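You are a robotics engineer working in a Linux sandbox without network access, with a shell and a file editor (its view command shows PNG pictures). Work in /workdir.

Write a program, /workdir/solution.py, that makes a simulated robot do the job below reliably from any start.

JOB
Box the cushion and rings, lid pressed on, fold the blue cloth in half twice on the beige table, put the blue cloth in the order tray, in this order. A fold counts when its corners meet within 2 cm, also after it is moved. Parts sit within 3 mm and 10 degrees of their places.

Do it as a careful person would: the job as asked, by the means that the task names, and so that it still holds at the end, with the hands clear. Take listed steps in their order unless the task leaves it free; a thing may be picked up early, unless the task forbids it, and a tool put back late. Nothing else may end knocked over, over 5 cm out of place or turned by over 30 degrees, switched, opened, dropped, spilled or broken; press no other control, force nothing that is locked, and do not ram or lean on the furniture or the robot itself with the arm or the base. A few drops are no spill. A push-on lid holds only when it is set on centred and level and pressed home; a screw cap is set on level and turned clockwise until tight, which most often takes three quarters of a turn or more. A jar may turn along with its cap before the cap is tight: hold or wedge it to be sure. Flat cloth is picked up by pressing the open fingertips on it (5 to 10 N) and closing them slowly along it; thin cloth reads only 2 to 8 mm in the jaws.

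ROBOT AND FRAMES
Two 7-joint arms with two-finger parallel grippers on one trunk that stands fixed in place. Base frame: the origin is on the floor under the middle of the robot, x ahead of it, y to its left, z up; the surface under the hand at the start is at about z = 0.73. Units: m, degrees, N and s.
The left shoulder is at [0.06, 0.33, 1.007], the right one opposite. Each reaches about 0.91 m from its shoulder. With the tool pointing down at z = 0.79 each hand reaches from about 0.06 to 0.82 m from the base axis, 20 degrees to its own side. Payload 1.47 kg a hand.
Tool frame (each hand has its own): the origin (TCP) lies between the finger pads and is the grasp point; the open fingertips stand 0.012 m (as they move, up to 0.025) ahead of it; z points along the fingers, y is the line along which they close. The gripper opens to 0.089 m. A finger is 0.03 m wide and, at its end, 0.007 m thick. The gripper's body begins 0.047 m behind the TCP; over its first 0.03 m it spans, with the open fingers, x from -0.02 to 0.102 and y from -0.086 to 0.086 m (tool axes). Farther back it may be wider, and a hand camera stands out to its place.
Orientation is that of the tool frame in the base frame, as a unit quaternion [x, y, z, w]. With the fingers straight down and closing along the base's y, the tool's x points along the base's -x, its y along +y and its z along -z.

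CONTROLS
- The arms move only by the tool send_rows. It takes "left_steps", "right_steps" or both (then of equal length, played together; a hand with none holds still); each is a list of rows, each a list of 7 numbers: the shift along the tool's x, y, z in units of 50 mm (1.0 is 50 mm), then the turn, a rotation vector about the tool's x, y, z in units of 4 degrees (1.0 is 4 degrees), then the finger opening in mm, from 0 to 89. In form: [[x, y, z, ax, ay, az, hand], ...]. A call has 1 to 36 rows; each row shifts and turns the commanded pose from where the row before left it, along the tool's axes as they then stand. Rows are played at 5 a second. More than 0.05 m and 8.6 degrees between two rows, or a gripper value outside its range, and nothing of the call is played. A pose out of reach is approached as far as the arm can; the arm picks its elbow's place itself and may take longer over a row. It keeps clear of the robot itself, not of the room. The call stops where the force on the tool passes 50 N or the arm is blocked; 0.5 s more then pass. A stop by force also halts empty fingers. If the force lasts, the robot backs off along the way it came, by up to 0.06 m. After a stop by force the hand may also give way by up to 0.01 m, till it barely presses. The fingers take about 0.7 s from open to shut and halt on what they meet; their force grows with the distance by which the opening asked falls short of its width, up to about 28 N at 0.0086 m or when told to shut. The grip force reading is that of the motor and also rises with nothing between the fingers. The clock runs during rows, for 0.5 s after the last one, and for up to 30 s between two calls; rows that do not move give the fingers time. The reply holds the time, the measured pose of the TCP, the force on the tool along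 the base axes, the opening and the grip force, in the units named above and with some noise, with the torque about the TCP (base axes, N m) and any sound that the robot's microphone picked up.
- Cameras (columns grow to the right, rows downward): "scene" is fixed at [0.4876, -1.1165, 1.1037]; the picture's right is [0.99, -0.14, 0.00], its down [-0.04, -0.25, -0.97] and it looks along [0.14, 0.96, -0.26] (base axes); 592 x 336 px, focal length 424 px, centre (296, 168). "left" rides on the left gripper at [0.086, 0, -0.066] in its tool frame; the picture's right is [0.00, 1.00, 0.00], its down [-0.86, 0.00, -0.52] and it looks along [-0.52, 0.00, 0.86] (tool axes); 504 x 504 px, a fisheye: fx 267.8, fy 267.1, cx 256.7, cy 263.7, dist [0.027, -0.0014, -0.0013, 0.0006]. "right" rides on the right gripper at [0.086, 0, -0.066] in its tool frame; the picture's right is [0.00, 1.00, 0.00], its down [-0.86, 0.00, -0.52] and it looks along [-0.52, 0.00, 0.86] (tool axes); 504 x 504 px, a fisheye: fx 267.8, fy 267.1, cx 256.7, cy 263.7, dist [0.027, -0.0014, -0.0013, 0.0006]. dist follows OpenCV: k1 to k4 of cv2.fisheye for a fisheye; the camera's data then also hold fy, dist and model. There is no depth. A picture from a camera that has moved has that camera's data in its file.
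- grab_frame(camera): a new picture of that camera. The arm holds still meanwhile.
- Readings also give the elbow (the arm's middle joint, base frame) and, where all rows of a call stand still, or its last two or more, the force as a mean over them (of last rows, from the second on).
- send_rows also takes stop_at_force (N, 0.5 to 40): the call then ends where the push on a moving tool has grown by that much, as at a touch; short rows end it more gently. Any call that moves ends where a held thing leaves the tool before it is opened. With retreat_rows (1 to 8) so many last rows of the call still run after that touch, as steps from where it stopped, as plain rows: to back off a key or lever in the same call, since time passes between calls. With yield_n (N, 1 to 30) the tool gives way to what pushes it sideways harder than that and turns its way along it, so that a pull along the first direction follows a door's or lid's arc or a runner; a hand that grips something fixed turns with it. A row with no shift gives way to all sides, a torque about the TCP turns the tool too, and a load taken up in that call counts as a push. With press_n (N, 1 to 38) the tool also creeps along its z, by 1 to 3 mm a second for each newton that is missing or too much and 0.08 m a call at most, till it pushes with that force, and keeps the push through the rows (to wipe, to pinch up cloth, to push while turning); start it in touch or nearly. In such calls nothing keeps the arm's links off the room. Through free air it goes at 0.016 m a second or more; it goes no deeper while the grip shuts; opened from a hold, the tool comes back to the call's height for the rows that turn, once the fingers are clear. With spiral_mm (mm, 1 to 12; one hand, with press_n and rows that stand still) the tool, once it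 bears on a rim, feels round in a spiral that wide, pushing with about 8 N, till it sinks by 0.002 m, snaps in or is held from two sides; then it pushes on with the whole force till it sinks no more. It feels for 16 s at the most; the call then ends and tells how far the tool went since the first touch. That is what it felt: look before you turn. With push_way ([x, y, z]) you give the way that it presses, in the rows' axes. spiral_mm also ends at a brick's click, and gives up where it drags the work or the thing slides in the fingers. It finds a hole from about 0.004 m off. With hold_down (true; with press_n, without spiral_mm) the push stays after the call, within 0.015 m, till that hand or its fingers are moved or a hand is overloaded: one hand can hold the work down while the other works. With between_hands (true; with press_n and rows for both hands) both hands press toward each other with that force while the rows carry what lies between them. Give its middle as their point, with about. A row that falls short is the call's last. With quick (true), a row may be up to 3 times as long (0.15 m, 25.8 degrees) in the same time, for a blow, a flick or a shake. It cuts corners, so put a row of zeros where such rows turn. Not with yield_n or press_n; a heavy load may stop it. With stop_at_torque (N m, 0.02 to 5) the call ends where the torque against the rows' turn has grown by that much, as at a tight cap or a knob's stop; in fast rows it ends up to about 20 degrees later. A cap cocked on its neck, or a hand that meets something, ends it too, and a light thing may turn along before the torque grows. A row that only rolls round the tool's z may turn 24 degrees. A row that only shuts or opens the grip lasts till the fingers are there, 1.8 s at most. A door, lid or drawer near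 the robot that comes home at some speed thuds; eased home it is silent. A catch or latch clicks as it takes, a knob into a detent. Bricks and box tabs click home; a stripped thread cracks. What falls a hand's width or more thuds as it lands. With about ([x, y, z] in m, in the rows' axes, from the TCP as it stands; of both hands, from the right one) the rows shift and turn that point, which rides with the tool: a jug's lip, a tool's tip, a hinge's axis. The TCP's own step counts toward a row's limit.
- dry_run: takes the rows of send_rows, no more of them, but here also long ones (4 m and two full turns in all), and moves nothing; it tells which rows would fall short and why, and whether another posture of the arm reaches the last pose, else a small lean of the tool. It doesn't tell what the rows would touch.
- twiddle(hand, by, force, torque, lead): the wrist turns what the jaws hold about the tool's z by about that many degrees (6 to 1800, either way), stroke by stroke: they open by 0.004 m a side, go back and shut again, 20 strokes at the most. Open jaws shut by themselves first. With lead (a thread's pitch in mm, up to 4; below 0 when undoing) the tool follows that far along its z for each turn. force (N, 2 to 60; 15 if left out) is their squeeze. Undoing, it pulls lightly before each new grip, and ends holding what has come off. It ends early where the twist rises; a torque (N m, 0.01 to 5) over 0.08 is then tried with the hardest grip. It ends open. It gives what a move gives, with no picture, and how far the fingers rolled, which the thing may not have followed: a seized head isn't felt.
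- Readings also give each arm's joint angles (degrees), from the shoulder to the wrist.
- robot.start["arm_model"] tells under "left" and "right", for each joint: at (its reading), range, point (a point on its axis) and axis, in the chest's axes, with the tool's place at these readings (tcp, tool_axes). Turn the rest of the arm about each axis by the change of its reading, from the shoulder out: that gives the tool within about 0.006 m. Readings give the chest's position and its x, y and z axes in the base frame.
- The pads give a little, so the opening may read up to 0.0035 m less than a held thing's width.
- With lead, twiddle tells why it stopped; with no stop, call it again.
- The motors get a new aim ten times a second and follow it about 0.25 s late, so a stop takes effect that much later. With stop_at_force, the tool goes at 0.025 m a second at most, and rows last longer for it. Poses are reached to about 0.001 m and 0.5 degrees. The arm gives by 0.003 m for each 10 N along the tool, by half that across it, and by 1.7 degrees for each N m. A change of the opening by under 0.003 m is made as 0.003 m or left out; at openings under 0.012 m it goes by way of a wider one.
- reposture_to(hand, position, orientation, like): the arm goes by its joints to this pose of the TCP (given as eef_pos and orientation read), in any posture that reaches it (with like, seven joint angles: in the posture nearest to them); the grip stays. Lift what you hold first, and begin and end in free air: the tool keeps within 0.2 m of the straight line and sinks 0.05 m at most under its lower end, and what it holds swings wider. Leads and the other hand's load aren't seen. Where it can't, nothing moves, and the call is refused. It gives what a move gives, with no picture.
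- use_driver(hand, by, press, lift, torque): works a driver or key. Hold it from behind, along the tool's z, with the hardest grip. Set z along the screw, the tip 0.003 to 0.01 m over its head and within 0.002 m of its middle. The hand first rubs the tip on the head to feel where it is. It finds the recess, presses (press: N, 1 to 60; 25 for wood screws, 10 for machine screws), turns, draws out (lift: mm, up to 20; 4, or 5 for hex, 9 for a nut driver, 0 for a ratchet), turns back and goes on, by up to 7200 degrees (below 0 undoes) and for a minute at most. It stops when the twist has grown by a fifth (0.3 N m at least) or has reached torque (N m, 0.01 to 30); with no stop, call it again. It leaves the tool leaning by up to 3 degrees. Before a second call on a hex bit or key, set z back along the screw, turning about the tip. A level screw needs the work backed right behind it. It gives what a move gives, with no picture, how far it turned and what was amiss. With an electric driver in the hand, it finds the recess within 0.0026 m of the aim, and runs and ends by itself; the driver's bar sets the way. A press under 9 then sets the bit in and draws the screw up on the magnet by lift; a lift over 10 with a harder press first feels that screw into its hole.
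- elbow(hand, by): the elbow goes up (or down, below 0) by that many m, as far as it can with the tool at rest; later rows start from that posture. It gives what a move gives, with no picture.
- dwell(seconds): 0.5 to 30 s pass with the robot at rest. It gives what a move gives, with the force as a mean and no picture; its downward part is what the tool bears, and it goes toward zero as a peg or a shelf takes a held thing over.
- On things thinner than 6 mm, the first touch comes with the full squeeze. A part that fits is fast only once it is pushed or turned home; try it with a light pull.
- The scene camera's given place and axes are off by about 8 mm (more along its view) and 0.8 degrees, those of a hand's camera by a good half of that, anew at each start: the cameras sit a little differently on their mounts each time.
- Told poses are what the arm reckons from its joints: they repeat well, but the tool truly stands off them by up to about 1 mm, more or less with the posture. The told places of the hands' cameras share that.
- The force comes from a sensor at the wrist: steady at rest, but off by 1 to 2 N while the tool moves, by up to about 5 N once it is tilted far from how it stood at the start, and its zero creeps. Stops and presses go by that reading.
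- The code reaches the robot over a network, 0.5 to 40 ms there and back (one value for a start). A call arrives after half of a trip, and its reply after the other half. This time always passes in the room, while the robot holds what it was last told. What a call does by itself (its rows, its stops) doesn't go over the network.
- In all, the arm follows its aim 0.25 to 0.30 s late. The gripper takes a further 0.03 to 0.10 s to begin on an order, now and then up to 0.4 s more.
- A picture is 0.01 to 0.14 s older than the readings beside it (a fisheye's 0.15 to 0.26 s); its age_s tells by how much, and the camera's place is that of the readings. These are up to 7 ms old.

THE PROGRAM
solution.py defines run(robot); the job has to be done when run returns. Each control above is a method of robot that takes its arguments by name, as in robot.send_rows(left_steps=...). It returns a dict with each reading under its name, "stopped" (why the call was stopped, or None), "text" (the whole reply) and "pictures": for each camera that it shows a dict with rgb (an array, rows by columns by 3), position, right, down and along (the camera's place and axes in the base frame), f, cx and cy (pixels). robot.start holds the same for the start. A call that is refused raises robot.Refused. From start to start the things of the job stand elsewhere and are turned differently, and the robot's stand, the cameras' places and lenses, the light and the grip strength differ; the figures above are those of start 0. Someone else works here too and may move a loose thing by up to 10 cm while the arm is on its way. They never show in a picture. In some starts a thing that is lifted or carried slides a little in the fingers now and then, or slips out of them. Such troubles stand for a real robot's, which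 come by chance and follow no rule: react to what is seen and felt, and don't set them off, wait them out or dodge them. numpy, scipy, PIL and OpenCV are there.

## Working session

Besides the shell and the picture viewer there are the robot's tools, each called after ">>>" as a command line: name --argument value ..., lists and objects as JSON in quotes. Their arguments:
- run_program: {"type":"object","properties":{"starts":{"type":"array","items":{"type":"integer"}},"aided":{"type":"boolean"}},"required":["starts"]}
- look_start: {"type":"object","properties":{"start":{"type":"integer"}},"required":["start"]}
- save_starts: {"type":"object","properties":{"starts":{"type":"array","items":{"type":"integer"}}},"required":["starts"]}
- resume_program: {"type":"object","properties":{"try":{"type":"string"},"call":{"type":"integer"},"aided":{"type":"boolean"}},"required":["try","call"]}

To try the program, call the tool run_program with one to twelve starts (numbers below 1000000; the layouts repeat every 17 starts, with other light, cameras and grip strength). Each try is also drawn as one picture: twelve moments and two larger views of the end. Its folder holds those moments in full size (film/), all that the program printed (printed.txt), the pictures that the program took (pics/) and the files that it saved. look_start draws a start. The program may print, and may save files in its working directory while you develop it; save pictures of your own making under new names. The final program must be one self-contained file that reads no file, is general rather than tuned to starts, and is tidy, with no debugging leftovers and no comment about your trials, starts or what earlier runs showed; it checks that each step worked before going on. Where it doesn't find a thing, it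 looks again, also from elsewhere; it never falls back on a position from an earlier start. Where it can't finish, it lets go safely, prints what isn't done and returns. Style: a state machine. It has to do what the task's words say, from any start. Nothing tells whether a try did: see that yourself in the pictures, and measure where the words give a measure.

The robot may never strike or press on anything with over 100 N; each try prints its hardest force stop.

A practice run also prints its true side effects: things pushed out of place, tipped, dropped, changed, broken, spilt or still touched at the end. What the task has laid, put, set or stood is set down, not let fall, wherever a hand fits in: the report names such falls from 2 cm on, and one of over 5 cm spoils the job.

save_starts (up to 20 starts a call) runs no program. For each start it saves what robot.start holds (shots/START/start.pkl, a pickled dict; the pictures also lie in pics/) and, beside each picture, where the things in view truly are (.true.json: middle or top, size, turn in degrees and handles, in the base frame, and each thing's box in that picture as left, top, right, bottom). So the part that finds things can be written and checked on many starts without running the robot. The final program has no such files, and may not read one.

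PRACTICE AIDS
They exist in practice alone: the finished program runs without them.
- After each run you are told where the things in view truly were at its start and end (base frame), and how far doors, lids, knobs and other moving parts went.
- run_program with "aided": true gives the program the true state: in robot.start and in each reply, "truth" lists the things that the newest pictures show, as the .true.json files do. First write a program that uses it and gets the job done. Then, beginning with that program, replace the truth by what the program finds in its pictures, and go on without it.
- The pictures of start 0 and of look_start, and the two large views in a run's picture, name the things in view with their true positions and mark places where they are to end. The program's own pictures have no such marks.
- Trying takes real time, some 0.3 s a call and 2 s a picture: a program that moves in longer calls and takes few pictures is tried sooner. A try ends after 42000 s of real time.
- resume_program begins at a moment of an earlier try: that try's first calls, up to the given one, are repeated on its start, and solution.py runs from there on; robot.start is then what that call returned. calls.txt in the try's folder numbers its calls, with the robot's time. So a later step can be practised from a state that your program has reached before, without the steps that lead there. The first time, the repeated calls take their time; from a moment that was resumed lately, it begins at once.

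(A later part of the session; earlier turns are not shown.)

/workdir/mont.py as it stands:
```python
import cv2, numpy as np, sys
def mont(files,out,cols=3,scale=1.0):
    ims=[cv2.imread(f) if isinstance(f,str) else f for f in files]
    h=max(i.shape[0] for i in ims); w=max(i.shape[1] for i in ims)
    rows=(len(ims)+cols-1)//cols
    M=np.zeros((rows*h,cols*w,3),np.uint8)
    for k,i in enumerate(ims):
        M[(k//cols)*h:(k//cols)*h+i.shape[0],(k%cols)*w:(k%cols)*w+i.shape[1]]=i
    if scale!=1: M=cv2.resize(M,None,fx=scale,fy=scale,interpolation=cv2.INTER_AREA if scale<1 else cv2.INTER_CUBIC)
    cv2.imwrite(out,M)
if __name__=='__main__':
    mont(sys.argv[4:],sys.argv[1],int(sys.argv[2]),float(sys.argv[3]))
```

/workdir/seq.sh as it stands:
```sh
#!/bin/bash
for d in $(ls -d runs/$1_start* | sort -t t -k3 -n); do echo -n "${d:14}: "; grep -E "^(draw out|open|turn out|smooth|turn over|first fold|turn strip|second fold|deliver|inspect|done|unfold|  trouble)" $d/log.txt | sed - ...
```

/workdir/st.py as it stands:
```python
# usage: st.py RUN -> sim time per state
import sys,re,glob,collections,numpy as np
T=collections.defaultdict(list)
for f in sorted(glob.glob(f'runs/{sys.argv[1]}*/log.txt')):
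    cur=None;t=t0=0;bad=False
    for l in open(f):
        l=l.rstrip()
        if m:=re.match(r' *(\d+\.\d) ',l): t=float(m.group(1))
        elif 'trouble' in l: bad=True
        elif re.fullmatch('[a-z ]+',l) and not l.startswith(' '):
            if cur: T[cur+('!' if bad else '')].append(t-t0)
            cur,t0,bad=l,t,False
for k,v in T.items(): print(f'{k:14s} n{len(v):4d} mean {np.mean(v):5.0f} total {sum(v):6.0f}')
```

```bash
cd /workdir; sed -n 312,425p dev/folding.py
```

```text
    def faces_out(self, grips):
        """Whether the cloth, held by these corners, has to be trailed away from the robot."""
        left = grips["left"].xy if "left" in grips else self.tips("left")[:2]
        return bool(direction(grips["right"].inward - 90) @ (left - grips["right"].xy) > 0)

    def spread(self, grips):
        """Hangs the cloth by two neighbouring corners and trails it out flat."""
        outward = self.faces_out(grips)
        inwards = {"left": -135, "right": 135} if outward else {"left": -45, "right": 45}
        self.take_pleats(grips, {hand: nearest_angle(inwards[hand] - grip.inward, 0) for hand, grip in grips.items()})
        self.lay(self.lane + (0.31 if outward else 0.02, 0), 0 if outward else 180, 0.275, inwards)
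        self.let_go(["left", "right"])
        self.held_far = outward

    def free_hands(self):
        """Lays down whatever the hands still hold."""
        if self.held:
            self.let_go(list(self.held))

    # ---- states ----

    def find_lane(self):
        """Finds the near end of the free lane between the tray and the board."""
        cell = self.cell
        self.find_tray()
        left, right = cell.tray.corners[:, 1].min(), cell.board.corners[:, 1].max()
        self.lane = np.array([max(cell.table.corner[0] + 0.08, 0.33), min((left + right) / 2, left - 0.18)])
        return "size up"

    def size_up(self):
        """Checks what the last step made of the cloth, and chooses the next. Steps that lead nowhere end in a new start."""
        self.outline = self.observe()
        step = self.fitting_step(Quad(self.outline))
        self.tried[step] += 1
        if step and self.tried[step] <= 4:
            return step
        self.folds, self.tried = 0, Counter()
        return "draw out"

    def fitting_step(self, quad):
        """The step that takes the cloth on from how it lies; None if there is none."""
        if self.folds == 2:
            return "deliver" if quad.measures(0.157, 0.157, 0.02) else None
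        if self.folds == 1:
            if quad.measures(0.155, 0.31, 0.025):
                return "turn strip"
            return "second fold" if quad.measures(0.31, 0.155, 0.025) else None
        smoothings = self.tried["smooth"] + self.tried["turn over"]
        leeway = 0.011 + 0.001 * smoothings
        if quad.measures(0.31, 0.31, leeway, leeway) and self.tried["first fold"] <= smoothings:
            return "first fold"
        if self.outline.cover > 0.85 and quad.measures(0.305, 0.305, 0.04, 0.07):
            return "turn over" if self.smoothed else "smooth"
        return "turn out" if self.outline.cover > 0.62 and self.hem_grips() else None

    def draw_out(self):
        """Hangs the cloth by a corner and trails it out along its diagonal."""
        outline, tips = self.outline, self.outline.rim[::3]
        way = self.open_way
        if way is None:
            corner = plainest(outline.corners) if outline.cover > 0.55 else None
            way = heading((corner.p if corner else SHOULDER["left"]) - outline.centre)
        grips = (Grip.near(tip, outline.inward(tip), 0.03) for tip in tips[np.argsort(-tips @ direction(way))])
        grip = next((grip for grip in grips
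                     if self.level(grip.xy) and np.linalg.norm(grip.xy - SHOULDER["left"]) < 0.74), None)
        if grip is None:
            return "fetch"
        self.openings, self.open_way = 0, way + 25
        self.withdraw({"right": Cell.PARK["right"]})
        self.take_pleats({"left": grip}, {"left": nearest_angle(-40, grip.inward) - grip.inward})
        self.open_way = None
        self.lay(self.lane + (0.01, 0.13), 140, 0.385, {"left": -40})
        return "open"

    def fetch(self):
        """Drags cloth that the left hand cannot take back into the lane with the right hand."""
        inside = self.outline.inside
        places = inside[np.argsort(np.linalg.norm(inside - self.outline.centre + (0.02, 0), axis=1))]
        place = next((xy for xy in places if self.level(xy)), places[0])
        self.take_pleats({"right": Grip(place, 0)}, {"right": 0}, 50)
        yaw = self.rig.pose("right").yaw
        self.go({"right": [reaching("right", at(xy, TABLE_Z + height), yaw)
                           for xy, height in ((place, 0.2), (self.lane + (0.2, 0), 0.2), (self.lane + (0.1, 0), 0.03))]},
                step=0.03)
        self.let_go(["right"])
        return "size up"

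    def neighbour(self, outline, held):
        """A grip on a corner next to the held one: a clean one, or else the blunt apex of a triangle."""
        corner = plainest(corner for corner in outline.corners if 0.245 < np.linalg.norm(corner.p - held) < 0.31
                          and max(leg.way @ unit(held - corner.p) for leg in corner.legs) > 0.95)
        if corner:
            return Grip.near(corner.p, corner.inward, 0.028)
        apex = outline.rim[outline.rim[:, 0] > outline.rim[:, 0].max() - 0.008].mean(0)
        if outline.farthest(held)[0] < held[0] + 0.14 < apex[0] and 0.22 < np.linalg.norm(apex - held) < 0.31:
            return Grip.near(apex, outline.inward(apex), 0.024)
        return None

    def open_out(self):
        """With one corner in the left hand, takes a neighbouring corner, or brings one to light.

        Cloth that does not reach a diagonal's length is not held by a corner, but its tail is one.
        """
        if not self.held:
            return "size up"
        outline, held = self.observe(), self.tips("left")[:2]
        self.check_holds()
        tail, grip = outline.farthest(held), self.neighbour(outline, held)
        self.openings += 1
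        if self.openings > 3 or np.linalg.norm(tail - held) < 0.335 - 0.02 * (self.openings > 1):
            self.open_way = max(heading(tail - held), -35)
            self.let_go(["left"])
            return "size up"
```

```bash
cd /workdir; cat dev/outline.py; cat ed.py; cat dev/cell.py
```

```text
# --------------------------------------------------------------------------
# The cloth's outline
# --------------------------------------------------------------------------

CLOTH_SIDE = 0.30


def cloth_pixels(view):
    return ((view.blue > 0.21) & (view.green > 0.06) & (view.blue > 0.6 * view.green)).astype(np.float32)


class Leg:
    """The straight stretch of an outline that begins at a vertex."""

    def __init__(self, rim):
        away = np.maximum.accumulate(np.linalg.norm(rim - rim[0], axis=1))
        self.length = 0.05
        for _ in range(4):
            points = rim[(away > 0.008) & (away < max(self.length - 0.008, 0.025))]
            self.origin = points.mean(0)
            self.way = np.linalg.svd(points - self.origin, full_matrices=False)[2][0]
            self.way *= np.sign(self.way @ (self.origin - rim[0]))
            off = np.abs((rim - self.origin) @ [-self.way[1], self.way[0]])
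            self.length = away[np.argmax((off > 0.006) & (away > 0.015))]


class Corner:
    """A vertex of the outline, with the straight legs on both its sides."""

    def __init__(self, rim, index):
        rim = np.roll(rim, -index, 0)
        self.p = rim[0]
        self.legs = first, second = Leg(rim), Leg(np.roll(rim[::-1], 1, 0))
        self.inward = unit(first.way + second.way)
        self.angle = (heading(second.way) - heading(first.way)) % 360
        self.sharp = False
        if 55 < self.angle < 125:
            share = np.linalg.solve(np.stack([first.way, -second.way], 1), second.origin - first.origin)[0]
            meet = first.origin + share * first.way
            away = np.linalg.norm(rim - meet, axis=1)
            self.sharp = away.min() < np.interp(min(first.length, second.length), [0.06, 0.14], [0.009, 0.02])
            if self.sharp:
                self.p = meet if away.min() < 0.009 else rim[np.argmin(away)]

    @property
    def clean(self):
        """Whether it looks like one of the cloth's own corners, lying flat."""
        return self.sharp and abs(self.angle - 90) < 13 and min(leg.length for leg in self.legs) > 0.05


def plainest(corners):
    """Of these corners, the clean one with the longest legs; None if none is clean."""
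    return max((corner for corner in corners if corner.clean),
               key=lambda corner: min(leg.length for leg in corner.legs), default=None)


class Outline:
    """The cloth as seen from above. Its rim and its corners run anticlockwise."""

    def __init__(self, view, around):
        grid, z = Grid(around, 0.4, 0.001), TABLE_Z + 0.002
        mask = (grid.warp(view, cloth_pixels(view), z) > 0.5) & (view.table.depth(grid.points(z)) > -0.015)
        mask = ndimage.binary_fill_holes(largest(ndimage.binary_opening(mask, iterations=2)))
        self.cover = mask.sum() * grid.cell ** 2 / CLOTH_SIDE ** 2
        self.found = self.cover > 0.06
        if not self.found:
            return
        contour = max(cv2.findContours(mask.astype(np.uint8), cv2.RETR_EXTERNAL, cv2.CHAIN_APPROX_NONE)[0], key=len)
        self.rim = grid.to_xy(contour[:, 0])
        self.inside = grid.to_xy(np.argwhere(mask)[::3, ::-1])
        self.centre = self.inside.mean(0)
        vertices = grid.to_xy(cv2.approxPolyDP(contour, 0.004 / grid.cell, True)[:, 0])
        corners = [Corner(self.rim, np.argmin(np.linalg.norm(self.rim - p, axis=1))) for p in vertices]
        self.corners = [corner for corner in corners if corner.angle < 150]

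    def inward(self, point, radius=0.045):
        near = self.inside[np.linalg.norm(self.inside - point, axis=1) < radius]
        return unit((near.mean(0) if len(near) else self.centre) - point)

    def distance(self, point):
        return np.linalg.norm(self.rim - point, axis=1).min()

    def farthest(self, point):
        return self.rim[np.argmax(np.linalg.norm(self.rim - point, axis=1))]

    def hems(self):
        """Straight sides, each as a point and its inward direction for both ends.

        They run between two clean corners or, where there are none such, from one to a blunt corner.
        """
        clean = [corner for corner in self.corners if corner.clean]
        whole = [((a.p, a.inward), (b.p, b.inward)) for a in clean for b in clean
                 if abs(np.linalg.norm(b.p - a.p) - CLOTH_SIDE) < 0.035 and a.legs[0].way @ unit(b.p - a.p) > 0.98
                 and b.legs[1].way @ unit(a.p - b.p) > 0.98]
        return whole or [((a.p, a.inward), (a.p + leg.length * leg.way, unit(other.way - leg.way)))
                         for a in clean for leg, other in (a.legs, a.legs[::-1]) if 0.22 < leg.length < 0.32]


class Quad:
    """Four straight sides fitted to an outline, anticlockwise from the near right corner.

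    Its flaw is the greatest distance between it and the outline.
    """

    def __init__(self, outline):
        rim = outline.rim
        yaw = nearest_angle(long_side(rim)[3], 0, 90)
        marks = [np.argmax(rim @ direction(yaw + turn)) for turn in (225, 315, 45, 135)]
        normals, offsets = [], []
        for k in range(4):
            side = np.roll(rim, -marks[k], 0)[:max(8, (marks[(k + 1) % 4] - marks[k]) % len(rim))]
            side = side[len(side) // 12:len(side) - len(side) // 12]
            normals.append(np.linalg.svd(side - side.mean(0), full_matrices=False)[2][1])
            offsets.append(normals[-1] @ side.mean(0))
        self.corners = np.array([np.linalg.lstsq([normals[k - 1], normals[k]], [offsets[k - 1], offsets[k]],
                                                 rcond=None)[0] for k in range(4)])
        ends = np.roll(self.corners, -1, 0)
        self.middles, self.sides = (self.corners + ends) / 2, np.linalg.norm(ends - self.corners, axis=1)
        apart = np.linalg.norm(np.linspace(self.corners, ends, 120).reshape(-1, 1, 2) - rim[::2], axis=2)
        self.flaw = max(apart.min(0).max(), apart.min(1).max())

    def corner(self, k):
        """A corner and its outward heading."""
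        return self.corners[k], heading(sum(unit(self.corners[k] - self.corners[(k + step) % 4]) for step in (1, 3)))

    def measures(self, length, width, within, flaw=0.015):
        """Whether it is a rectangle of this size, length along x and width along y."""
        return self.flaw < flaw and np.abs(self.sides - (length, width, length, width)).max() < within


def corner_patch(view, guess, outward, z):
    """The cloth's mask round a corner, the two axes along which it is laid out, and its steps along them."""
    axes, steps = np.array([direction(outward - 45), direction(outward + 45)]), np.arange(-0.09, 0.05, 0.0005)
    points = guess + steps[:, None, None] * axes[0] + steps[None, :, None] * axes[1]
    mask = view.sample(cloth_pixels(view), view.project(np.insert(points, 2, z, axis=2))) > 0.5
    return largest(ndimage.binary_opening(mask, iterations=2)), axes, steps


def outer_corner(view, guess, outward, z):
    """The corner of the right angle that just encloses the corners of all layers; None if they do not show."""
    mask, axes, steps = corner_patch(view, guess, outward, z)
    points = steps[np.argwhere(mask)]
    points = points[points.min(1) > -0.035]
    return guess + points.max(0) @ axes if len(points) else None


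def close_corner(view, guess, outward, z):
    """Where two edges of the cloth meet near a guess, in a view from close by; None if they do not show."""
    mask, axes, steps = corner_patch(view, guess, outward, z)
    cell, cells = steps[1] - steps[0], np.argwhere(mask)
    tip = cells[np.argmax(cells.sum(1))] if len(cells) else np.zeros(2, int)
    if tip.min() < 0.04 / cell or tip.max() > len(steps) - 4:
        return None
    slopes, offsets = [], []
    for image, end in ((mask, tip[1]), (mask.T, tip[0])):
        along = np.arange(max(0, end - round(0.055 / cell)), end - round(0.008 / cell))
        edge = len(steps) - 0.5 - np.argmax(image[::-1, along], axis=0)
        slope = theilslopes(edge, along)[0]
        offset = np.median(edge - slope * along)
        if abs(slope) > 0.4 or np.median(np.abs(edge - slope * along - offset)) > 0.002 / cell:
            return None
        slopes.append(slope)
        offsets.append(offset)
    return guess + (steps[0] + cell * np.linalg.solve([[1, -slopes[0]], [-slopes[1], 1]], offsets)) @ axes


def mount_from_point(views, sightings, z):
    """The mounting error that makes a camera's sightings of one point agree."""
    pixels = [view.project(at(xy, z)) for view, xy in zip(views, sightings)]
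    doubt = spread(4, 4, 4, 0.5, 0.5, 0.5)

    def misses(trial):
        for view in views:
            view.remount(trial * doubt)
        places = np.array([view.on_plane(pixel, z)[:2] for view, pixel in zip(views, pixels)])
        return np.concatenate([(places - places.mean(0)).ravel() / 0.0007, trial])

    return least_squares(misses, np.zeros(6)).x * doubt
class Ed:
    def __init__(s,p): s.p='/workdir/dev/'+p; s.s=open(s.p).read()
    def sub(s,a,b):
        assert s.s.count(a)==1,(s.s.count(a),a); s.s=s.s.replace(a,b)
    def block(s,start,end,new):
        assert s.s.count(start)==1,(s.s.count(start),start)
        i=s.s.index(start); j=s.s.index(end,i) if end else len(s.s); s.s=s.s[:i]+new+s.s[j:]
    def save(s): open(s.p,'w').write(s.s)


# --------------------------------------------------------------------------
# The work cell: the arms, their cameras and what stands fixed
# --------------------------------------------------------------------------

class Cell:
    TRAVEL_Z = TABLE_Z + 0.105
    PARK = {"left": Pose((0.40, 0.34, 1.03), 180), "right": Pose((0.42, -0.33, 1.03), 180)}

    def __init__(self, robot):
        self.rig = Rig(robot)
        self.mounts = {hand: np.zeros(6) for hand in SHOULDER}
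        self.table = Table()
        self.board = None
        self.tray = None

    def look(self, hand="right"):
        """A view from a hand's camera. The table's colour is known as the right one shows it."""
        return View(self.rig.picture(hand), self.mounts[hand], self.table,
                    self.table.colour if hand == "right" else None)

    def rise(self, hand):
        """Lifts an empty hand straight up to a safe height."""
        for _ in range(3):
            now = self.rig.pose(hand)
            if now.p[2] > self.TRAVEL_Z - 0.003 or self.rig.move(hand, now.at_height(self.TRAVEL_Z), step=0.02):
                return

    def travel(self, hand, goal, jaw=None):
        """Goes up to a safe height, across, and down to the goal; slowly with something in the hand."""
        now = self.rig.pose(hand)
        path = [now.at_height(self.TRAVEL_Z)] if now.p[2] < self.TRAVEL_Z - 0.003 else []
        path += [goal.at_height(self.TRAVEL_Z)] if goal.p[2] < self.TRAVEL_Z else []
        if not self.rig.move(hand, *path, goal, jaw=jaw, step=0.02 if self.rig.squeeze(hand) > 10 else 0.045, rest=2):
            raise Trouble(self.rig.reading["stopped"] or f"the {hand} hand cannot reach its place")

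    def look_from(self, pose):
        self.travel("right", pose)
        return self.look()
```

```bash
cd /workdir; ./seq.sh 129; python3 st.py 129; cat oc.py; cat sw.py
```

```text
106: ! ! ! D o o F1 t F2 DL i ! D o D o D o D o D o o s O F1 ! D o o s T s F1 t F2 DL i ! D o D o D o D o D o D o D o D o ! 
107: D o o ! o O F1 t F2 D o D o D o o s F1 ! D o D o D o D o D o D o D o D o o O ! O s T ! s T s F1 ! D o D o o s T ! 
108: D o o F1 t F2 DL i ! D o D o D o D o D o o s F1 ! D o D o D o D o D o D o D o o s T s F1 ! T s T F1 ! D o o s F1 ! F1 ! T s F1 ! 
109: ! D o o O ! O s T F1 D o D o D o D o D o o o o D ! D o D o o s T F1 t F2 DL i ! D o D o D o o O ! D o D o D o o ! 
110: D o o s F1 t F2 DL i ! D o D o D o o s F1 t F2 DL i ! D o D o D o o D o D o D o D o D o o D o D o D o D o o ! 
111: ! D o o s T F1 t F2 DL i ! D o D o D o D o D o D o D o D o o ! o D o D o o D o o o O s T F1 t F2 DL i done 
112: D o o ! o ! o D o D o o s T F1 t F2 DL i ! D o D o o ! o ! o D o o s T F1 t F2 ! F2 DL i ! D o D o D o o O ! D o D o ! 
113: D o o O ! O ! O s F1 t F2 DL i ! D o D o D o D o D o o s F1 t F2 DL i ! D o D o D o D o o s T F1 t F2 DL i done 
114: D o D o D o D o D o o o o D ! D ! D o D o D o D o D ! D o D o D o o s T s F1 t F2 DL i ! D o o F1 ! D o o D o D o o D o ! 
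115: ! ! D o o O F1 t F2 DL i ! D o D o D ! D o o O s F1 t F2 DL i ! D o D o D o o O O s F1 D o D o D o o s T F1 ! 
116: D o D o D o o o ! o D o D o D o D o D ! D o D o D o D o D o D o D o D o o D ! O ! D o D o o D o D o D o D o D o D o D ! D o o s T s ! 
117: D o o s T F1 ! D o D o D o D o D o D o D o D o D o D o D o D o ! o o o D o D o D o D o D o D o D o D o D o D o D o D o D o D o O ! O ! O ! O ! D o o ! 
survey         n  12 mean     9 total    111
set box        n  12 mean    17 total    203
calibrate      n  12 mean    20 total    242
cushion        n  12 mean    33 total    396
ring           n  48 mean    22 total   1043
ring!          n   1 mean    18 total     18
lid!           n   4 mean    12 total     46
lid            n  12 mean    29 total    352
press          n  12 mean     0 total      0
lane           n  12 mean     8 total     97
size up        n 348 mean    23 total   7906
draw out       n 185 mean    19 total   3550
open           n 237 mean    23 total   5536
first fold     n  28 mean    68 total   1898
turn strip     n  17 mean    40 total    680
second fold    n  17 mean    77 total   1307
deliver        n  16 mean    84 total   1340
inspect!       n  14 mean    33 total    465
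smooth         n  33 mean     0 total      0
turn out       n  10 mean    22 total    222
size up!       n   7 mean     6 total     42
turn over      n  18 mean    14 total    257
open!          n   8 mean    35 total    282
turn out!      n  11 mean    14 total    159
turn over!     n   1 mean    36 total     36
first fold!    n   3 mean    15 total     44
cushion!       n   2 mean    19 total     39
draw out!      n   8 mean    18 total    146
inspect        n   2 mean    26 total     52
second fold!   n   1 mean    47 total     47
import sys
from cv import *
exec(open('dev/parts.py').read()); exec(open('dev/outline.py').read())
for st in sys.argv[2:]:
    out=[]
    for e in items(sys.argv[1],[st]):
        o=e['out'] if 'out' in e else e['outward']; A=np.array([direction(o-45),direction(o+45)])
        c=outer_corner(e['view'],e['guess'],o,e['z']+0.004*('tray' in st)); C=np.array(e['C'])[:,:2]; C=C[np.linalg.norm(C-e['guess'],axis=1)<0.12]
        if c is None or not len(C): out.append('none'); continue
        P=(C-c)@A.T; out.append('%d,%d(%d,%d)'%(*np.round(-P.max(0)*1000),*np.round(np.ptp(P,axis=0)*1000)))
    print(st,*out)
import sys
from cv import *
exec(open('dev/parts.py').read()); exec(open('dev/outline.py').read())
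rows=[];L=[]
for e in items('121',['strip0']):
    o=e['outward']; v=e['view']; c=outer_corner(v,e['guess'],o,e['z'])
    if c is None: continue
    n=direction(nearest_angle(o+45,270,90)); a=np.sqrt(2)*direction(o)-n
    C=np.array(e['C']); C=C[np.linalg.norm(C[:,:2]-e['guess'],axis=1)<0.12]; C=C[np.argsort(C[:,2])]
    S=np.arange(-0.2,0.03,0.0005); A=np.arange(-0.07,0.025,0.0005)
    P=v.project(np.insert(c+S[None,:,None]*n+A[:,None,None]*a,2,TABLE_Z+0.006,axis=2))
    m=v.sample(cloth_pixels(v),P)>0.5
    W=-S[np.argmax(m[70:110],axis=1)].mean()
    d=-(C[-1,:2]-C[0,:2])@n
    im=cv2.remap(np.ascontiguousarray(v.rgb[...,::-1]),P[...,0].astype('f4'),P[...,1].astype('f4'),cv2.INTER_CUBIC); im=cv2.convertScaleAbs(im,alpha=135/im.mean())
    cv2.putText(im,'n%d W%d 2W-310=%d'%(d*1000,W*1000,2000*W-310),(5,20),0,0.7,(0,255,255),2); rows.append((d,im))
rows.sort(key=lambda r:r[0]); mont([r[1] for r in rows],'v/a.png',4,0.8)
```

```bash
cd /workdir; ls runs/129_start117; grep -v "^     " runs/129_start117/log.txt | sed -n 1,5p; tail -60 runs/129_start117/log.txt | cut -c1-200
```

```text
calls.txt
close.pkl
feel.pkl
film
film.png
log.txt
pics
printed.txt
rec.pkl
solution.py
spy.pkl
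spya.pkl
top01.png
top02.png
top03.png
top04.png
top05.png
top06.png
top07.png
top08.png
top09.png
top10.png
top11.png
top12.png
top13.png
top14.png
top15.png
top16.png
top17.png
top18.png
top19.png
top20.png
top21.png
top22.png
top23.png
top24.png
top25.png
top26.png
top27.png
top28.png
top29.png
top30.png
top31.png
top32.png
top33.png
top34.png
top35.png
top36.png
top37.png
top38.png
top39.png
top40.png
top41.png
top42.png
top43.png
top44.png
top45.png
top46.png
top47.png
top48.png
top49.png
top50.png
top51.png
top52.png
top53.png
top54.png
top55.png
top56.png
top57.png
top58.png
top59.png
top60.png
top61.png
top62.png
top63.png
top64.png
top65.png
top66.png
top67.png
top68.png
top69.png
survey
   9.2 free_place (np.float64(0.033424992192378995), array([ 0.6116, -0.2907]))
   9.2 free_place (np.float64(0.052848680252282225), array([ 0.658, -0.279]))
set box
  12.1 measure box [ 0.5384 -0.3577  0.7329] yaw 2.2 tilt 0.7 sup 1.00 err [-1.6 -1.7 -5.1] 0.2 truetilt 0
1728.6 observe top53 cover 0.53
draw out
1750.1 pinch l 2.9mm 2N l@[575, 92] lean 1 cant 1
open
1765.8 observe top54 cover 0.48
size up
1779.4 observe top55 cover 0.51
draw out
1800.3 pinch l 2.6mm 22N l@[598, 118] lean 0 cant -0
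open
1816.1 observe top56 cover 0.48
size up
1830.8 observe top57 cover 0.52
draw out
1850.9 pinch l 1.9mm 23N l@[571, 93] lean 0 cant 0
open
1866.6 observe top58 cover 0.52
size up
1880.0 observe top59 cover 0.56
draw out
1900.8 pinch l 1.9mm 23N l@[586, 111] lean 0 cant 0
open
1917.1 observe top60 cover 0.49
size up
1931.9 observe top61 cover 0.53
draw out
1950.8 pinch l 2.6mm 23N l@[572, 104] lean 0 cant 0
open
1966.1 observe top62 cover 0.48
1982.0 pinch r 4.5mm 23N r@[557, 171] lean 0 cant -0
size up
2014.3 observe top63 cover 0.77 true [244, 290, 108, 259] quad [203, 303, 254, 307] flaw 18
turn out
  trouble: the right hand cannot reach its place
size up
2016.5 observe top64 cover 0.77 true [244, 290, 108, 259] quad [203, 303, 254, 307] flaw 18
turn out
  trouble: the right hand cannot reach its place
size up
2018.6 observe top65 cover 0.77 true [244, 290, 108, 259] quad [203, 303, 255, 307] flaw 17
turn out
  trouble: the right hand cannot reach its place
size up
2020.8 observe top66 cover 0.77 true [244, 290, 108, 259] quad [203, 303, 254, 307] flaw 18
turn out
  trouble: the right hand cannot reach its place
size up
2023.0 observe top67 cover 0.77 true [244, 290, 108, 259] quad [203, 302, 254, 307] flaw 18
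draw out
2041.1 pinch l 3.8mm 3N l@[444, 253] lean 1 cant 0
open
2055.3 observe top68 cover 0.51
2071.4 pinch r 2.6mm 23N r@[591, 78] lean 1 cant 1
open
2094.9 observe top69 cover 0.53 true [282, 259, 153, 99] quad [114, 228, 255, 351] flaw 19
2106.4 pinch r 1.9mm 23N r@[493, 125] lean 1 cant 1
size up
  trouble: time cap
not done: the step 'size up' and all that follows it
END 6131
```

```bash
cd /workdir; diff dev/folding_v11.py dev/folding.py | grep -v "^>" | head -150; for r in 116 117 118 119 120 121 122 123 124 125 126 127 128; do ls -d runs/${r}_* | wc -l | tr '\n' ' '; done
```

```text
94d93
<         self.stacked = 1
350,353c349,350
<         if self.folds:
<             self.folds, self.stacked = 0, 2 * self.folds
<         self.tried.clear()
<         return "peel" if self.stacked > 1 and self.cell.tray.distance(self.outline.rim).min() > 0 else "draw out"
---
371,383d367
<     def peel(self):
<         """Folds back the upper layers of a stack of corners: the sweeping finger passes over the lowest."""
<         tip = self.outline.rim[np.argmax(self.outline.rim @ direction(self.open_way))]
<         inward, thickness = self.outline.inward(tip), self.stacked * self.PRESSED_LAYER - 0.0025
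<         self.stacked = 1
<         self.withdraw({"right": Cell.PARK["right"]})
<         self.pinch({"left": tip + 0.016 * inward}, self.square_yaws({"left": heading(inward)}), 56, 10,
<                    heading(inward), thickness)
<         start = self.rig.pose("left")
<         self.go({"left": [start.shifted(at(0.03 * inward, 0.03)), start.shifted(at(0.075 * inward, 0.01))]}, step=0.015)
<         self.drop()
<         return "size up"
< 
399,405c383,385
<         self.stacked, self.open_way = min(self.stacked, round(self.rig.width("left") / 0.0022)), None
<         self.lay(self.lane + (0.01, 0.13 if self.stacked < 2 else 0.05), 140, 0.385, {"left": -40})
<         if self.stacked < 2:
<             return "open"
<         self.let_go(["left"])
<         self.open_way = 140
<         return "size up"
---
635c615,616
<         self.fold(starts, {"left": quad.corners[3], "right": quad.corners[0]}, 1, (0.0, -0.001))
---
685c666
<             self.folds, self.stacked = 0, 4
---
1 1 1 1 1 12 1 1 1 1 1 1 1 
```

```bash
cd /workdir; for r in $(ls runs | cut -d_ -f1 | uniq -c | awk '$1>=6{print $2}' | tail -5); do echo == $r; ./seq.sh $r; done 2>/dev/null | head -60
```

```text
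== 097
58: D o o o D ! D o o o D o o T F1 t ! F2 DL ! DL ! DL ! DL ! DL ! DL ! ! 
59: D o o ! o ! o ! o ! o ! o ! o O T F1 t ! F2 ! F2 ! F2 DL i ! D o o ! 
60: D o o o D o o o D o o o D o o o D o o o D o ! 
61: D o o o D o o O s F1 t ! F2 ! D o o O F1 t ! F2 ! D o o ! 
62: D o o O ! O F1 t ! F2 ! F2 D o ! o D o o D o o o ! 
63: ! ! ! ! ! ! ! ! D ! D o o o O T s T s T s T s T s T O O O O ! ! 
64: D o o o D o ! o o O F1 t F2 DL ! DL ! DL ! DL ! DL ! DL ! DL ! DL ! 
65: ! D o o T F1 t F2 DL ! DL i done 
66: D o o ! o D o o T s T F1 t ! F2 DL i done 
67: D o o T s T F1 t ! F2 DL ! DL ! DL ! DL ! DL ! DL ! DL i ! D o ! o D o o ! 
68: D ! D o o o D o o T F1 t F2 D o ! o D o o o ! 
69: ! D o o T F1 t ! F2 DL i done 
== 099
70: D o o T F1 t F2 X D ! D o D o D o D o o D o o o D o o D o o o D o o ! o D o o D o o o T s T F1 ! 
71: D o o T s T s T s T s T s T s O ! T s T s T s T s T s T s T s T s 
72: ! D o o O s F1 t F2 DL i done 
73: D o o o D ! D o o o D o o ! o ! o T F1 t X D ! D o o o D o o o D ! D o o T s T s T s T s T s T s T s F1 t X D o o o ! 
74: D o o ! o O F1 t F2 DL ! DL ! DL ! DL ! DL ! DL i ! D o o o D o o o D o o o D o o o D o o o D o o o D o o o D o o ! 
75: D o o O s T s T F1 t F2 DL i ! D o o o D o o o D o D o o o D ! D o D o o O O O O D o o o ! o T ! 
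76: D o o o D o o o D o o ! o ! o O O T s T s T s T F1 t F2 X D o o O s T F1 t F2 DL ! DL i X D ! D o o o D o ! 
77: D o o ! o O ! O ! O ! O ! O ! O ! O ! D o o O s F1 t X D ! D o D o D o D ! D o o o D o o o D o o o D o o o D o o ! 
78: D o o O s O T F1 t F2 DL ! DL ! D o D o ! o D o o o D o o o D o o o D o o o O T F1 t F2 DL i done 
79: D o o D o o T F1 t F2 X D o o o D o o D o o D o o O s F1 t X D o o ! o D ! D ! D o o o O T s T F1 ! s F1 ! 
80: ! D o o o O ! D ! D o o D ! D o D ! D o o o D ! D o o o D o D o o ! o D ! D o o o D ! D o o o D ! D o o T F1 t F2 ! 
81: D o o O s F1 t F2 DL i X D ! D o D o D o o ! o D o O O O T F1 ! s T s F1 t F2 DL i done 
== 105
82: D o o D o D o o o o D o D o o o D o D o o D o D o D o D ! D o D o D o D o D o ! 
83: D o o F1 t F2 DL i ! D o o s T s F1 t F2 DL i done 
84: D o o O ! O F1 t F2 DL i X D o o O ! O D o D o o F1 t F2 X D o D o D o D o D o D o D o ! 
85: D ! D o o s T F1 t F2 X D o D o D o o o s T F1 t F2 DL i X D o D o D o D o D o D o ! 
86: D o o F1 t X D o o O F1 t F2 DL i ! D o D o D ! D o o D o D o D o D o o s T s ! 
87: ! D o o F1 ! s ! T F1 t F2 DL i done 
88: ! D o o s T F1 t F2 ! X D o D o D o o s T F1 t X D o o F1 t X D o D o D o o D o ! 
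89: ! ! ! ! ! ! ! ! ! ! ! ! ! ! ! ! 
90: D o o s F1 t F2 DL i X D o o O F1 t F2 X D o D o D o D o D o o D o D o D o o ! 
91: D o o O ! D o o O ! s F1 t X D o D o D o o D o D o D o o s F1 t F2 D o o ! 
92: D o o ! o O F1 t F2 D o D o D o D ! D o D o D ! D o D ! D ! D ! D ! D ! D ! D ! D ! D ! D ! D ! D ! D ! D ! D ! D ! D ! D ! D ! D ! D ! 
93: D o o s F1 t F2 DL i done 
== 121
94: ! D o o ! o O s F1 t F2 DL i ! D ! D ! D o D ! D ! D o D ! D ! D o o ! o D ! D ! D ! ! 
95: D o o F1 ! s F1 t F2 DL i ! D o o s T s T s T s F1 ! F1 ! F1 ! F1 ! F1 ! F1 ! F1 ! F1 ! F1 ! F1 ! F1 ! F1 ! 
96: D o o O ! s T F1 t F2 DL ! i ! D ! D ! D o D o D o o o o D o s T F1 ! 
97: D o o D ! D ! D o D o o o o D ! D ! D ! D o o s T F1 t D ! D ! D o o D o D o ! 
98: D o D o D o o o O F1 t F2 DL i ! D ! D ! D o D o D o D o D o o ! 
99: D o o O F1 ! F1 ! F1 t F2 DL i ! D ! D o D o o s F1 t F2 DL i ! D o o ! 
100: D o o O F1 t F2 DL i ! D o D ! D o D o o s F1 t F2 ! F2 DL ! i ! D o o ! 
101: D o o ! o D o o s T s T s T s T s T s T s T s T s T s T s T s T ! 
102: D ! D o O s T s F1 t F2 DL i ! D ! D ! D o D o D ! D ! D ! D ! D o o D o o s T ! 
103: D o o D ! D ! D ! ! D o o s F1 t F2 DL i ! D o o D ! D o D o o ! 
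104: D o o ! o s F1 t F2 DL i ! D o o F1 t F2 D o o F1 t F2 D ! 
105: D o o o o D ! D ! D o D o D o D o o D o o D o ! o o D o D o ! 
== 129
106: ! ! ! D o o F1 t F2 DL i ! D o D o D o D o D o o s O F1 ! D o o s T s F1 t F2 DL i ! D o D o D o D o D o D o D o D o ! 
107: D o o ! o O F1 t F2 D o D o D o o s F1 ! D o D o D o D o D o D o D o D o o O ! O s T ! s T s F1 ! D o D o o s T ! 
108: D o o F1 t F2 DL i ! D o D o D o D o D o o s F1 ! D o D o D o D o D o D o D o o s T s F1 ! T s T F1 ! D o o s F1 ! F1 ! T s F1 ! 
109: ! D o o O ! O s T F1 D o D o D o D o D o o o o D ! D o D o o s T F1 t F2 DL i ! D o D o D o o O ! D o D o D o o ! 
110: D o o s F1 t F2 DL i ! D o D o D o o s F1 t F2 DL i ! D o D o D o o D o D o D o D o D o o D o D o D o D o o ! 
111: ! D o o s T F1 t F2 DL i ! D o D o D o D o D o D o D o D o o ! o D o D o o D o o o O s T F1 t F2 DL i done 
112: D o o ! o ! o D o D o o s T F1 t F2 DL i ! D o D o o ! o ! o D o o s T F1 t F2 ! F2 DL i ! D o D o D o o O ! D o D o ! 
```

```bash
cd /workdir; cat hs.py; cat seq.sh; cat tops2.py; grep -n "def observe" -A22 dev/spyc.py | cut -c1-220; grep -n "def truth" -A8 dev/spyc.py | cut -c1-220
```

```text
# usage: hs.py regex(next state) mincover scale cols RUN... : top pictures at size up that led to a state
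import sys,re,glob,cv2
from mont import mont
F=[]
for run in sys.argv[5:]:
  for f in sorted(glob.glob(f'runs/{run}*/log.txt')):
    L=open(f).read().split('\n'); cur=None; last=None
    for l in L:
        if m:=re.search(r'top(\d+) cover ([\d.]+)',l): last=(cur,int(m.group(1)),float(m.group(2)))
        elif re.fullmatch('[a-z][a-z ]+',l):
            if last and last[0]=='size up' and re.fullmatch(sys.argv[1],l) and last[2]>float(sys.argv[2]):
                im=cv2.imread(f.replace('log.txt',f'top{last[1]:02d}.png'))
                cv2.putText(im,f.split('start')[1].split('/')[0]+f' {l} {last[2]}',(5,60),0,1.1,(0,255,0),2); F.append(im)
            cur=l; last=None
print(len(F)); mont(F[:48],'v/a.png',int(sys.argv[4]),float(sys.argv[3]))
#!/bin/bash
for d in $(ls -d runs/$1_start* | sort -t t -k3 -n); do echo -n "${d:14}: "; grep -E "^(draw out|open|turn out|smooth|turn over|first fold|turn strip|second fold|deliver|inspect|done|unfold|  trouble)" $d/log.txt | sed -e 's/draw out/D/;s/^open/o/;s/turn out/O/;s/smooth/s/;s/turn over/T/;s/first fold/F1/;s/turn strip/t/;s/second fold/F2/;s/deliver/DL/;s/inspect/i/;s/  trouble: TRUTH.*/X/;s/  trouble:.*/!/' | tr '\n' ' ' ; echo; done
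# usage: tops2.py scale cols run... : top pictures of runs in sequence
import sys,glob,cv2,numpy as np
from mont import mont
F=[]
for r in sys.argv[3:]:
    r,_,rng=r.partition(':'); l=sorted(glob.glob(f'runs/{r}/top*.png'))
    if rng: a,b=rng.split('-'); l=l[int(a)-1:int(b)]
    l=[cv2.imread(f) for f in l]; cv2.putText(l[0],r.split('_')[-1],(5,45),0,0.8,(0,255,0),2); F+=l
mont(F,'v/a.png',int(sys.argv[2]),float(sys.argv[1]))
5:def truth(rig):
6-    if not rig.robot.start.get('truth'): return None
7-    fr=rig.robot.grab_frame(camera='scene'); TOP['scene']=fr['pictures']['scene']['rgb']; t=cloth_of(fr); return np.array(t['own_corners']) if t else None
8-def tpx(q): return (int((q[1]-TOP['c'][1])*1000+260),int((q[0]-TOP['c'][0])*1000+240))
9-def tsave(): cv2.imwrite(f"top{TOP['n']:02d}.png",TOP['im'])
10-def _obs(s,rig,o,*a):
11-    _,cam,pic=SPY['pics'][-1][:3]
12-    v=View(pic,s.cell.mounts[cam],s.cell.table)
13-    TOP['c']=c=s.lane+(0.16,0) if cam=='right' else s.cell.tray.middle; g=Grid(c,0.26,0.001)
```

```bash
cd /workdir; sed -n 13,30p dev/spyc.py | cut -c1-260; grep -n "observe\|pinch [lr]\|^inspect\|^first" runs/129_start108/log.txt | cut -c1-60 | sed -n 8,50p | awk '{printf "%s | ", $0} END{print ""}' | sed 's/[0-9]*: *[0-9.]* //g; s/observe //g; s/lean.[^|]*//g'; python3 tops2.py 0.38 8 129_start108:7-34 129_start110:8-19
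```

```text
    TOP['c']=c=s.lane+(0.16,0) if cam=='right' else s.cell.tray.middle; g=Grid(c,0.26,0.001)
    im=g.warp(v,v.rgb,0.732)[20:500,:,::-1].copy(); TOP['im']=im; TOP['n']+=1
    if not o.found: tsave(); return 'not found'
    t=cloth_of(rig.frame); m=f'top{TOP["n"]} cover {o.cover:.2f}'; Q=Quad(o)
    if t:
        C=np.array(t['own_corners'])
        for i,q in enumerate(C): cv2.circle(im,tpx(q),2,(0,0,255),-1); cv2.putText(im,str(i),(tpx(q)[0]+4,tpx(q)[1]),0,0.6,(0,255,255),2)
        if Q.flaw<0.03: m+=f" true {mm(np.linalg.norm(C-np.roll(C,1,0),axis=1))}"
    if Q.flaw<0.03: m+=f" quad {mm(Q.sides)} flaw {Q.flaw*1000:.0f}"
    cv2.putText(im,f"{TOP['n']} f{s.folds}",(5,20),0,0.8,(0,255,255),2); tsave()
    return m
spy(Folding,'observe',_obs)
REC=[]
def rec(rig,tag,show=True):
    st=LAST['state']
    if st=='flatten': st='deliver'
    if st not in ('first_fold','second_fold','deliver'): return
    C=truth(rig)
84:first fold | pinch l 2.7mm 3N r 7.0mm 25N | top5 cover 0.55 true [10, 313, 18, 314] qu | top6 cover 0.55 true [10, 310, 18, 310] q | pinch l 4.7mm 5N r 3.9mm 4N | top7 cover 0.28 true [16, 24, 17, 8] quad | pinch l 5.5mm 6N | 126:inspect | top9 cover 0.26 true [24, 25, 10, 7] quad | pinch l 2.7mm 28N l@[439, 342] | top10 cover 0.41 | top11 cover 0.44 | pinch l 2.3mm 28N l@[556, 26] | top12 cover 0.43 | top13 cover 0.44 | pinch l 3.1mm 4N l@[558, 28] | top14 cover 0.39 | top15 cover 0.42 | pinch l 2.7mm 28N l@[564, 28] | top16 cover 0.38 | top17 cover 0.38 | pinch l 2.7mm 28N l@[540, 38] | top18 cover 0.38 true [271, 276, 142, 144 | pinch r 2.3mm 28N r@[576, -2] | top19 cover 0.71 true [285, 260, 144, 265 | pinch r 2.0mm 28N r@[556, 56] | top20 cover 0.98 true [295, 281, 287, 290 | top21 cover 1.03 true [305, 294, 288, 305 | 173:first fold | pinch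 l 2.3mm 28N r 3.1mm 12N | top22 cover 0.55 true [306, 33, 289, 17]  | top23 cover 0.54 true [303, 33, 288, 17]  | pinch l 2.7mm 29N l@[349, -59] | top24 cover 0.37 | top25 cover 0.40 | pinch l 2.3mm 28N l@[553, 48] | top26 cover 0.36 true [177, 31, 206, 17]  | top27 cover 0.37 | pinch l 2.7mm 28N l@[536, 46] | top28 cover 0.38 | top29 cover 0.42 | pinch l 6.2mm 23N l@[538, 30] | top30 cover 0.38 true [211, 16, 228, 19]  | 
```

View /workdir/v/a.png

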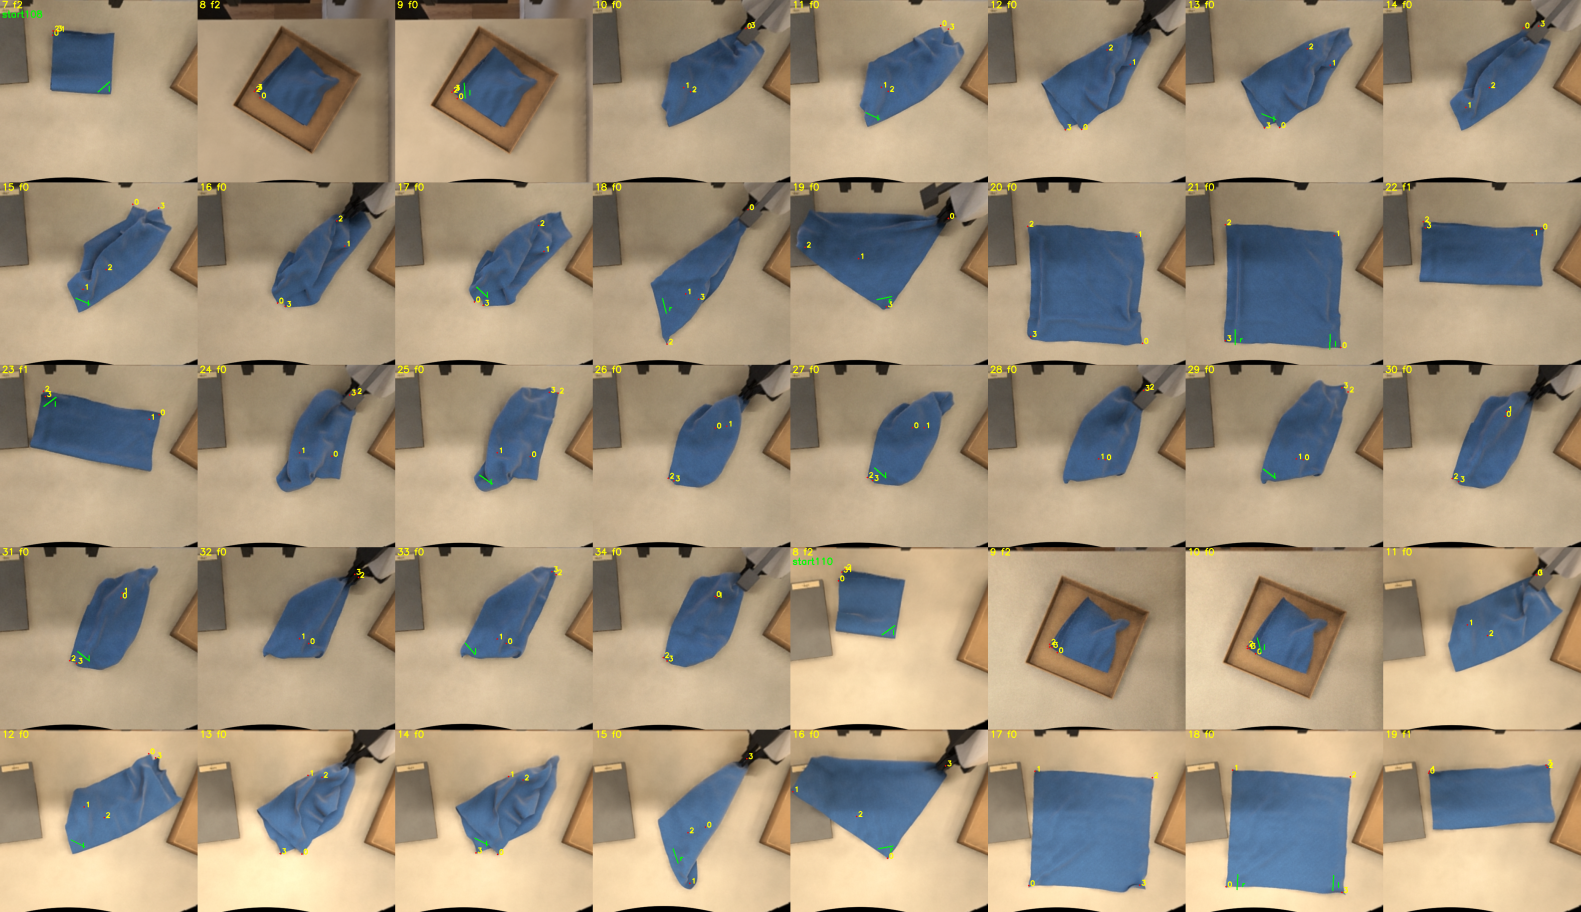

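```bash
cd /workdir; for r in 122 123 124 125 126 127; do d=$(ls -d runs/${r}_*); echo "== $d $(grep -c . $d/calls.txt) $(tail -30 $d/solution.py | grep -c peel)"; cat $d/log.txt $d/printed.txt 2>/dev/null | grep -E "^[a-z]|trouble|pinch" | sed 's/ *[0-9.]* pinch/ p/; s/l@.*//' | head -40 | tr '\n' ';' | cut -c1-700; echo; done; grep -n "def draw_out" -A32 runs/121_start94/solution.py | tail -20
```

```text
== runs/122_start92 453 0
lane [0.33  0.128] tray [0.443 0.496] [0.12 0.12] 74.9;

== runs/123_start92 486 2
lane [0.33  0.128] tray [0.443 0.496] [0.12 0.12] 74.9; 609.9   delive ped  -1,4,5 -7,17,17 -3,19,18 XY 19 3D 26; p l 5.5mm 5N; p l 0.0mm 23N ;

== runs/124_start92 380 0
lane [0.33  0.128] tray [0.443 0.496] [0.12 0.12] 74.9;

== runs/125_start92 482 0
lane [0.33  0.128] tray [0.443 0.496] [0.12 0.12] 74.9; 664.2   delive ped  -3,3,4 -14,16,15 -9,17,15 XY 21 3D 26; p l 6.0mm 6N;

== runs/126_start92 397 2
lane [0.33  0.128] tray [0.443 0.496] [0.12 0.12] 74.9; p l 3.2mm 28N ;tail 0.22421156199003786; p l 49.5mm 0N ;

== runs/127_start92 660 0
lane [0.33  0.128] tray [0.443 0.496] [0.12 0.12] 74.9;size up;peel; p l 4.0mm 28N ;size up;draw out; p l 2.5mm 28N ;open;size up;draw out; p l 4.5mm 3N ;open;size up;draw out; p l 2.7mm 10N ;open; p r 2.5mm 28N r@[602, 104] lean 0 cant 0;open; p r 2.7mm 28N r@[502, 104] lean 0 cant 0;size up;smooth;size up;first fold; p l 2.0mm 28N r 2.5mm 28N;size up;  trouble: BAD STRIP;size up;peel; p l 3.2mm 28N ;size up;draw out; p l 2.7mm 28N ;open;size up;draw out; p l 4.0mm 6N ;open;size up;  trouble: time cap;not done: the step 'size up' and all that follows it;

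1724-                     if self.level(grip.xy) and np.linalg.norm(grip.xy - SHOULDER["left"]) < 0.74), None)
1725-        if grip is None:
1726-            return "fetch"
1727-        self.openings, self.draws = 0, self.draws + 1
1728-        self.withdraw({"right": Cell.PARK["right"]})
1729-        self.take_pleats({"left": grip}, {"left": nearest_angle(-40, grip.inward) - grip.inward}, opening, force)
1730-        self.open_way = None
1731-        self.lay(self.lane + (0.01, 0.13), 140, 0.415 - inset, {"left": -40})
1732-        self.diagonal = 0.365 - inset
1733-        return "open"
1734-
1735-    def fetch(self):
1736-        """Drags cloth that the left hand cannot take back into the lane with the right hand."""
1737-        inside = self.outline.inside
1738-        places = inside[np.argsort(np.linalg.norm(inside - self.outline.centre + (0.02, 0), axis=1))]
1739-        place = next((xy for xy in places if self.level(xy)), places[0])
1740-        self.take_pleats({"right": Grip(place, 0)}, {"right": 0}, 50)
1741-        yaw = self.rig.pose("right").yaw
1742-        self.go({"right": [reaching("right", at(xy, TABLE_Z + height), yaw)
1743-                           for xy, height in ((place, 0.2), (self.lane + (0.2, 0), 0.2), (self.lane + (0.1, 0), 0.03))]},
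```

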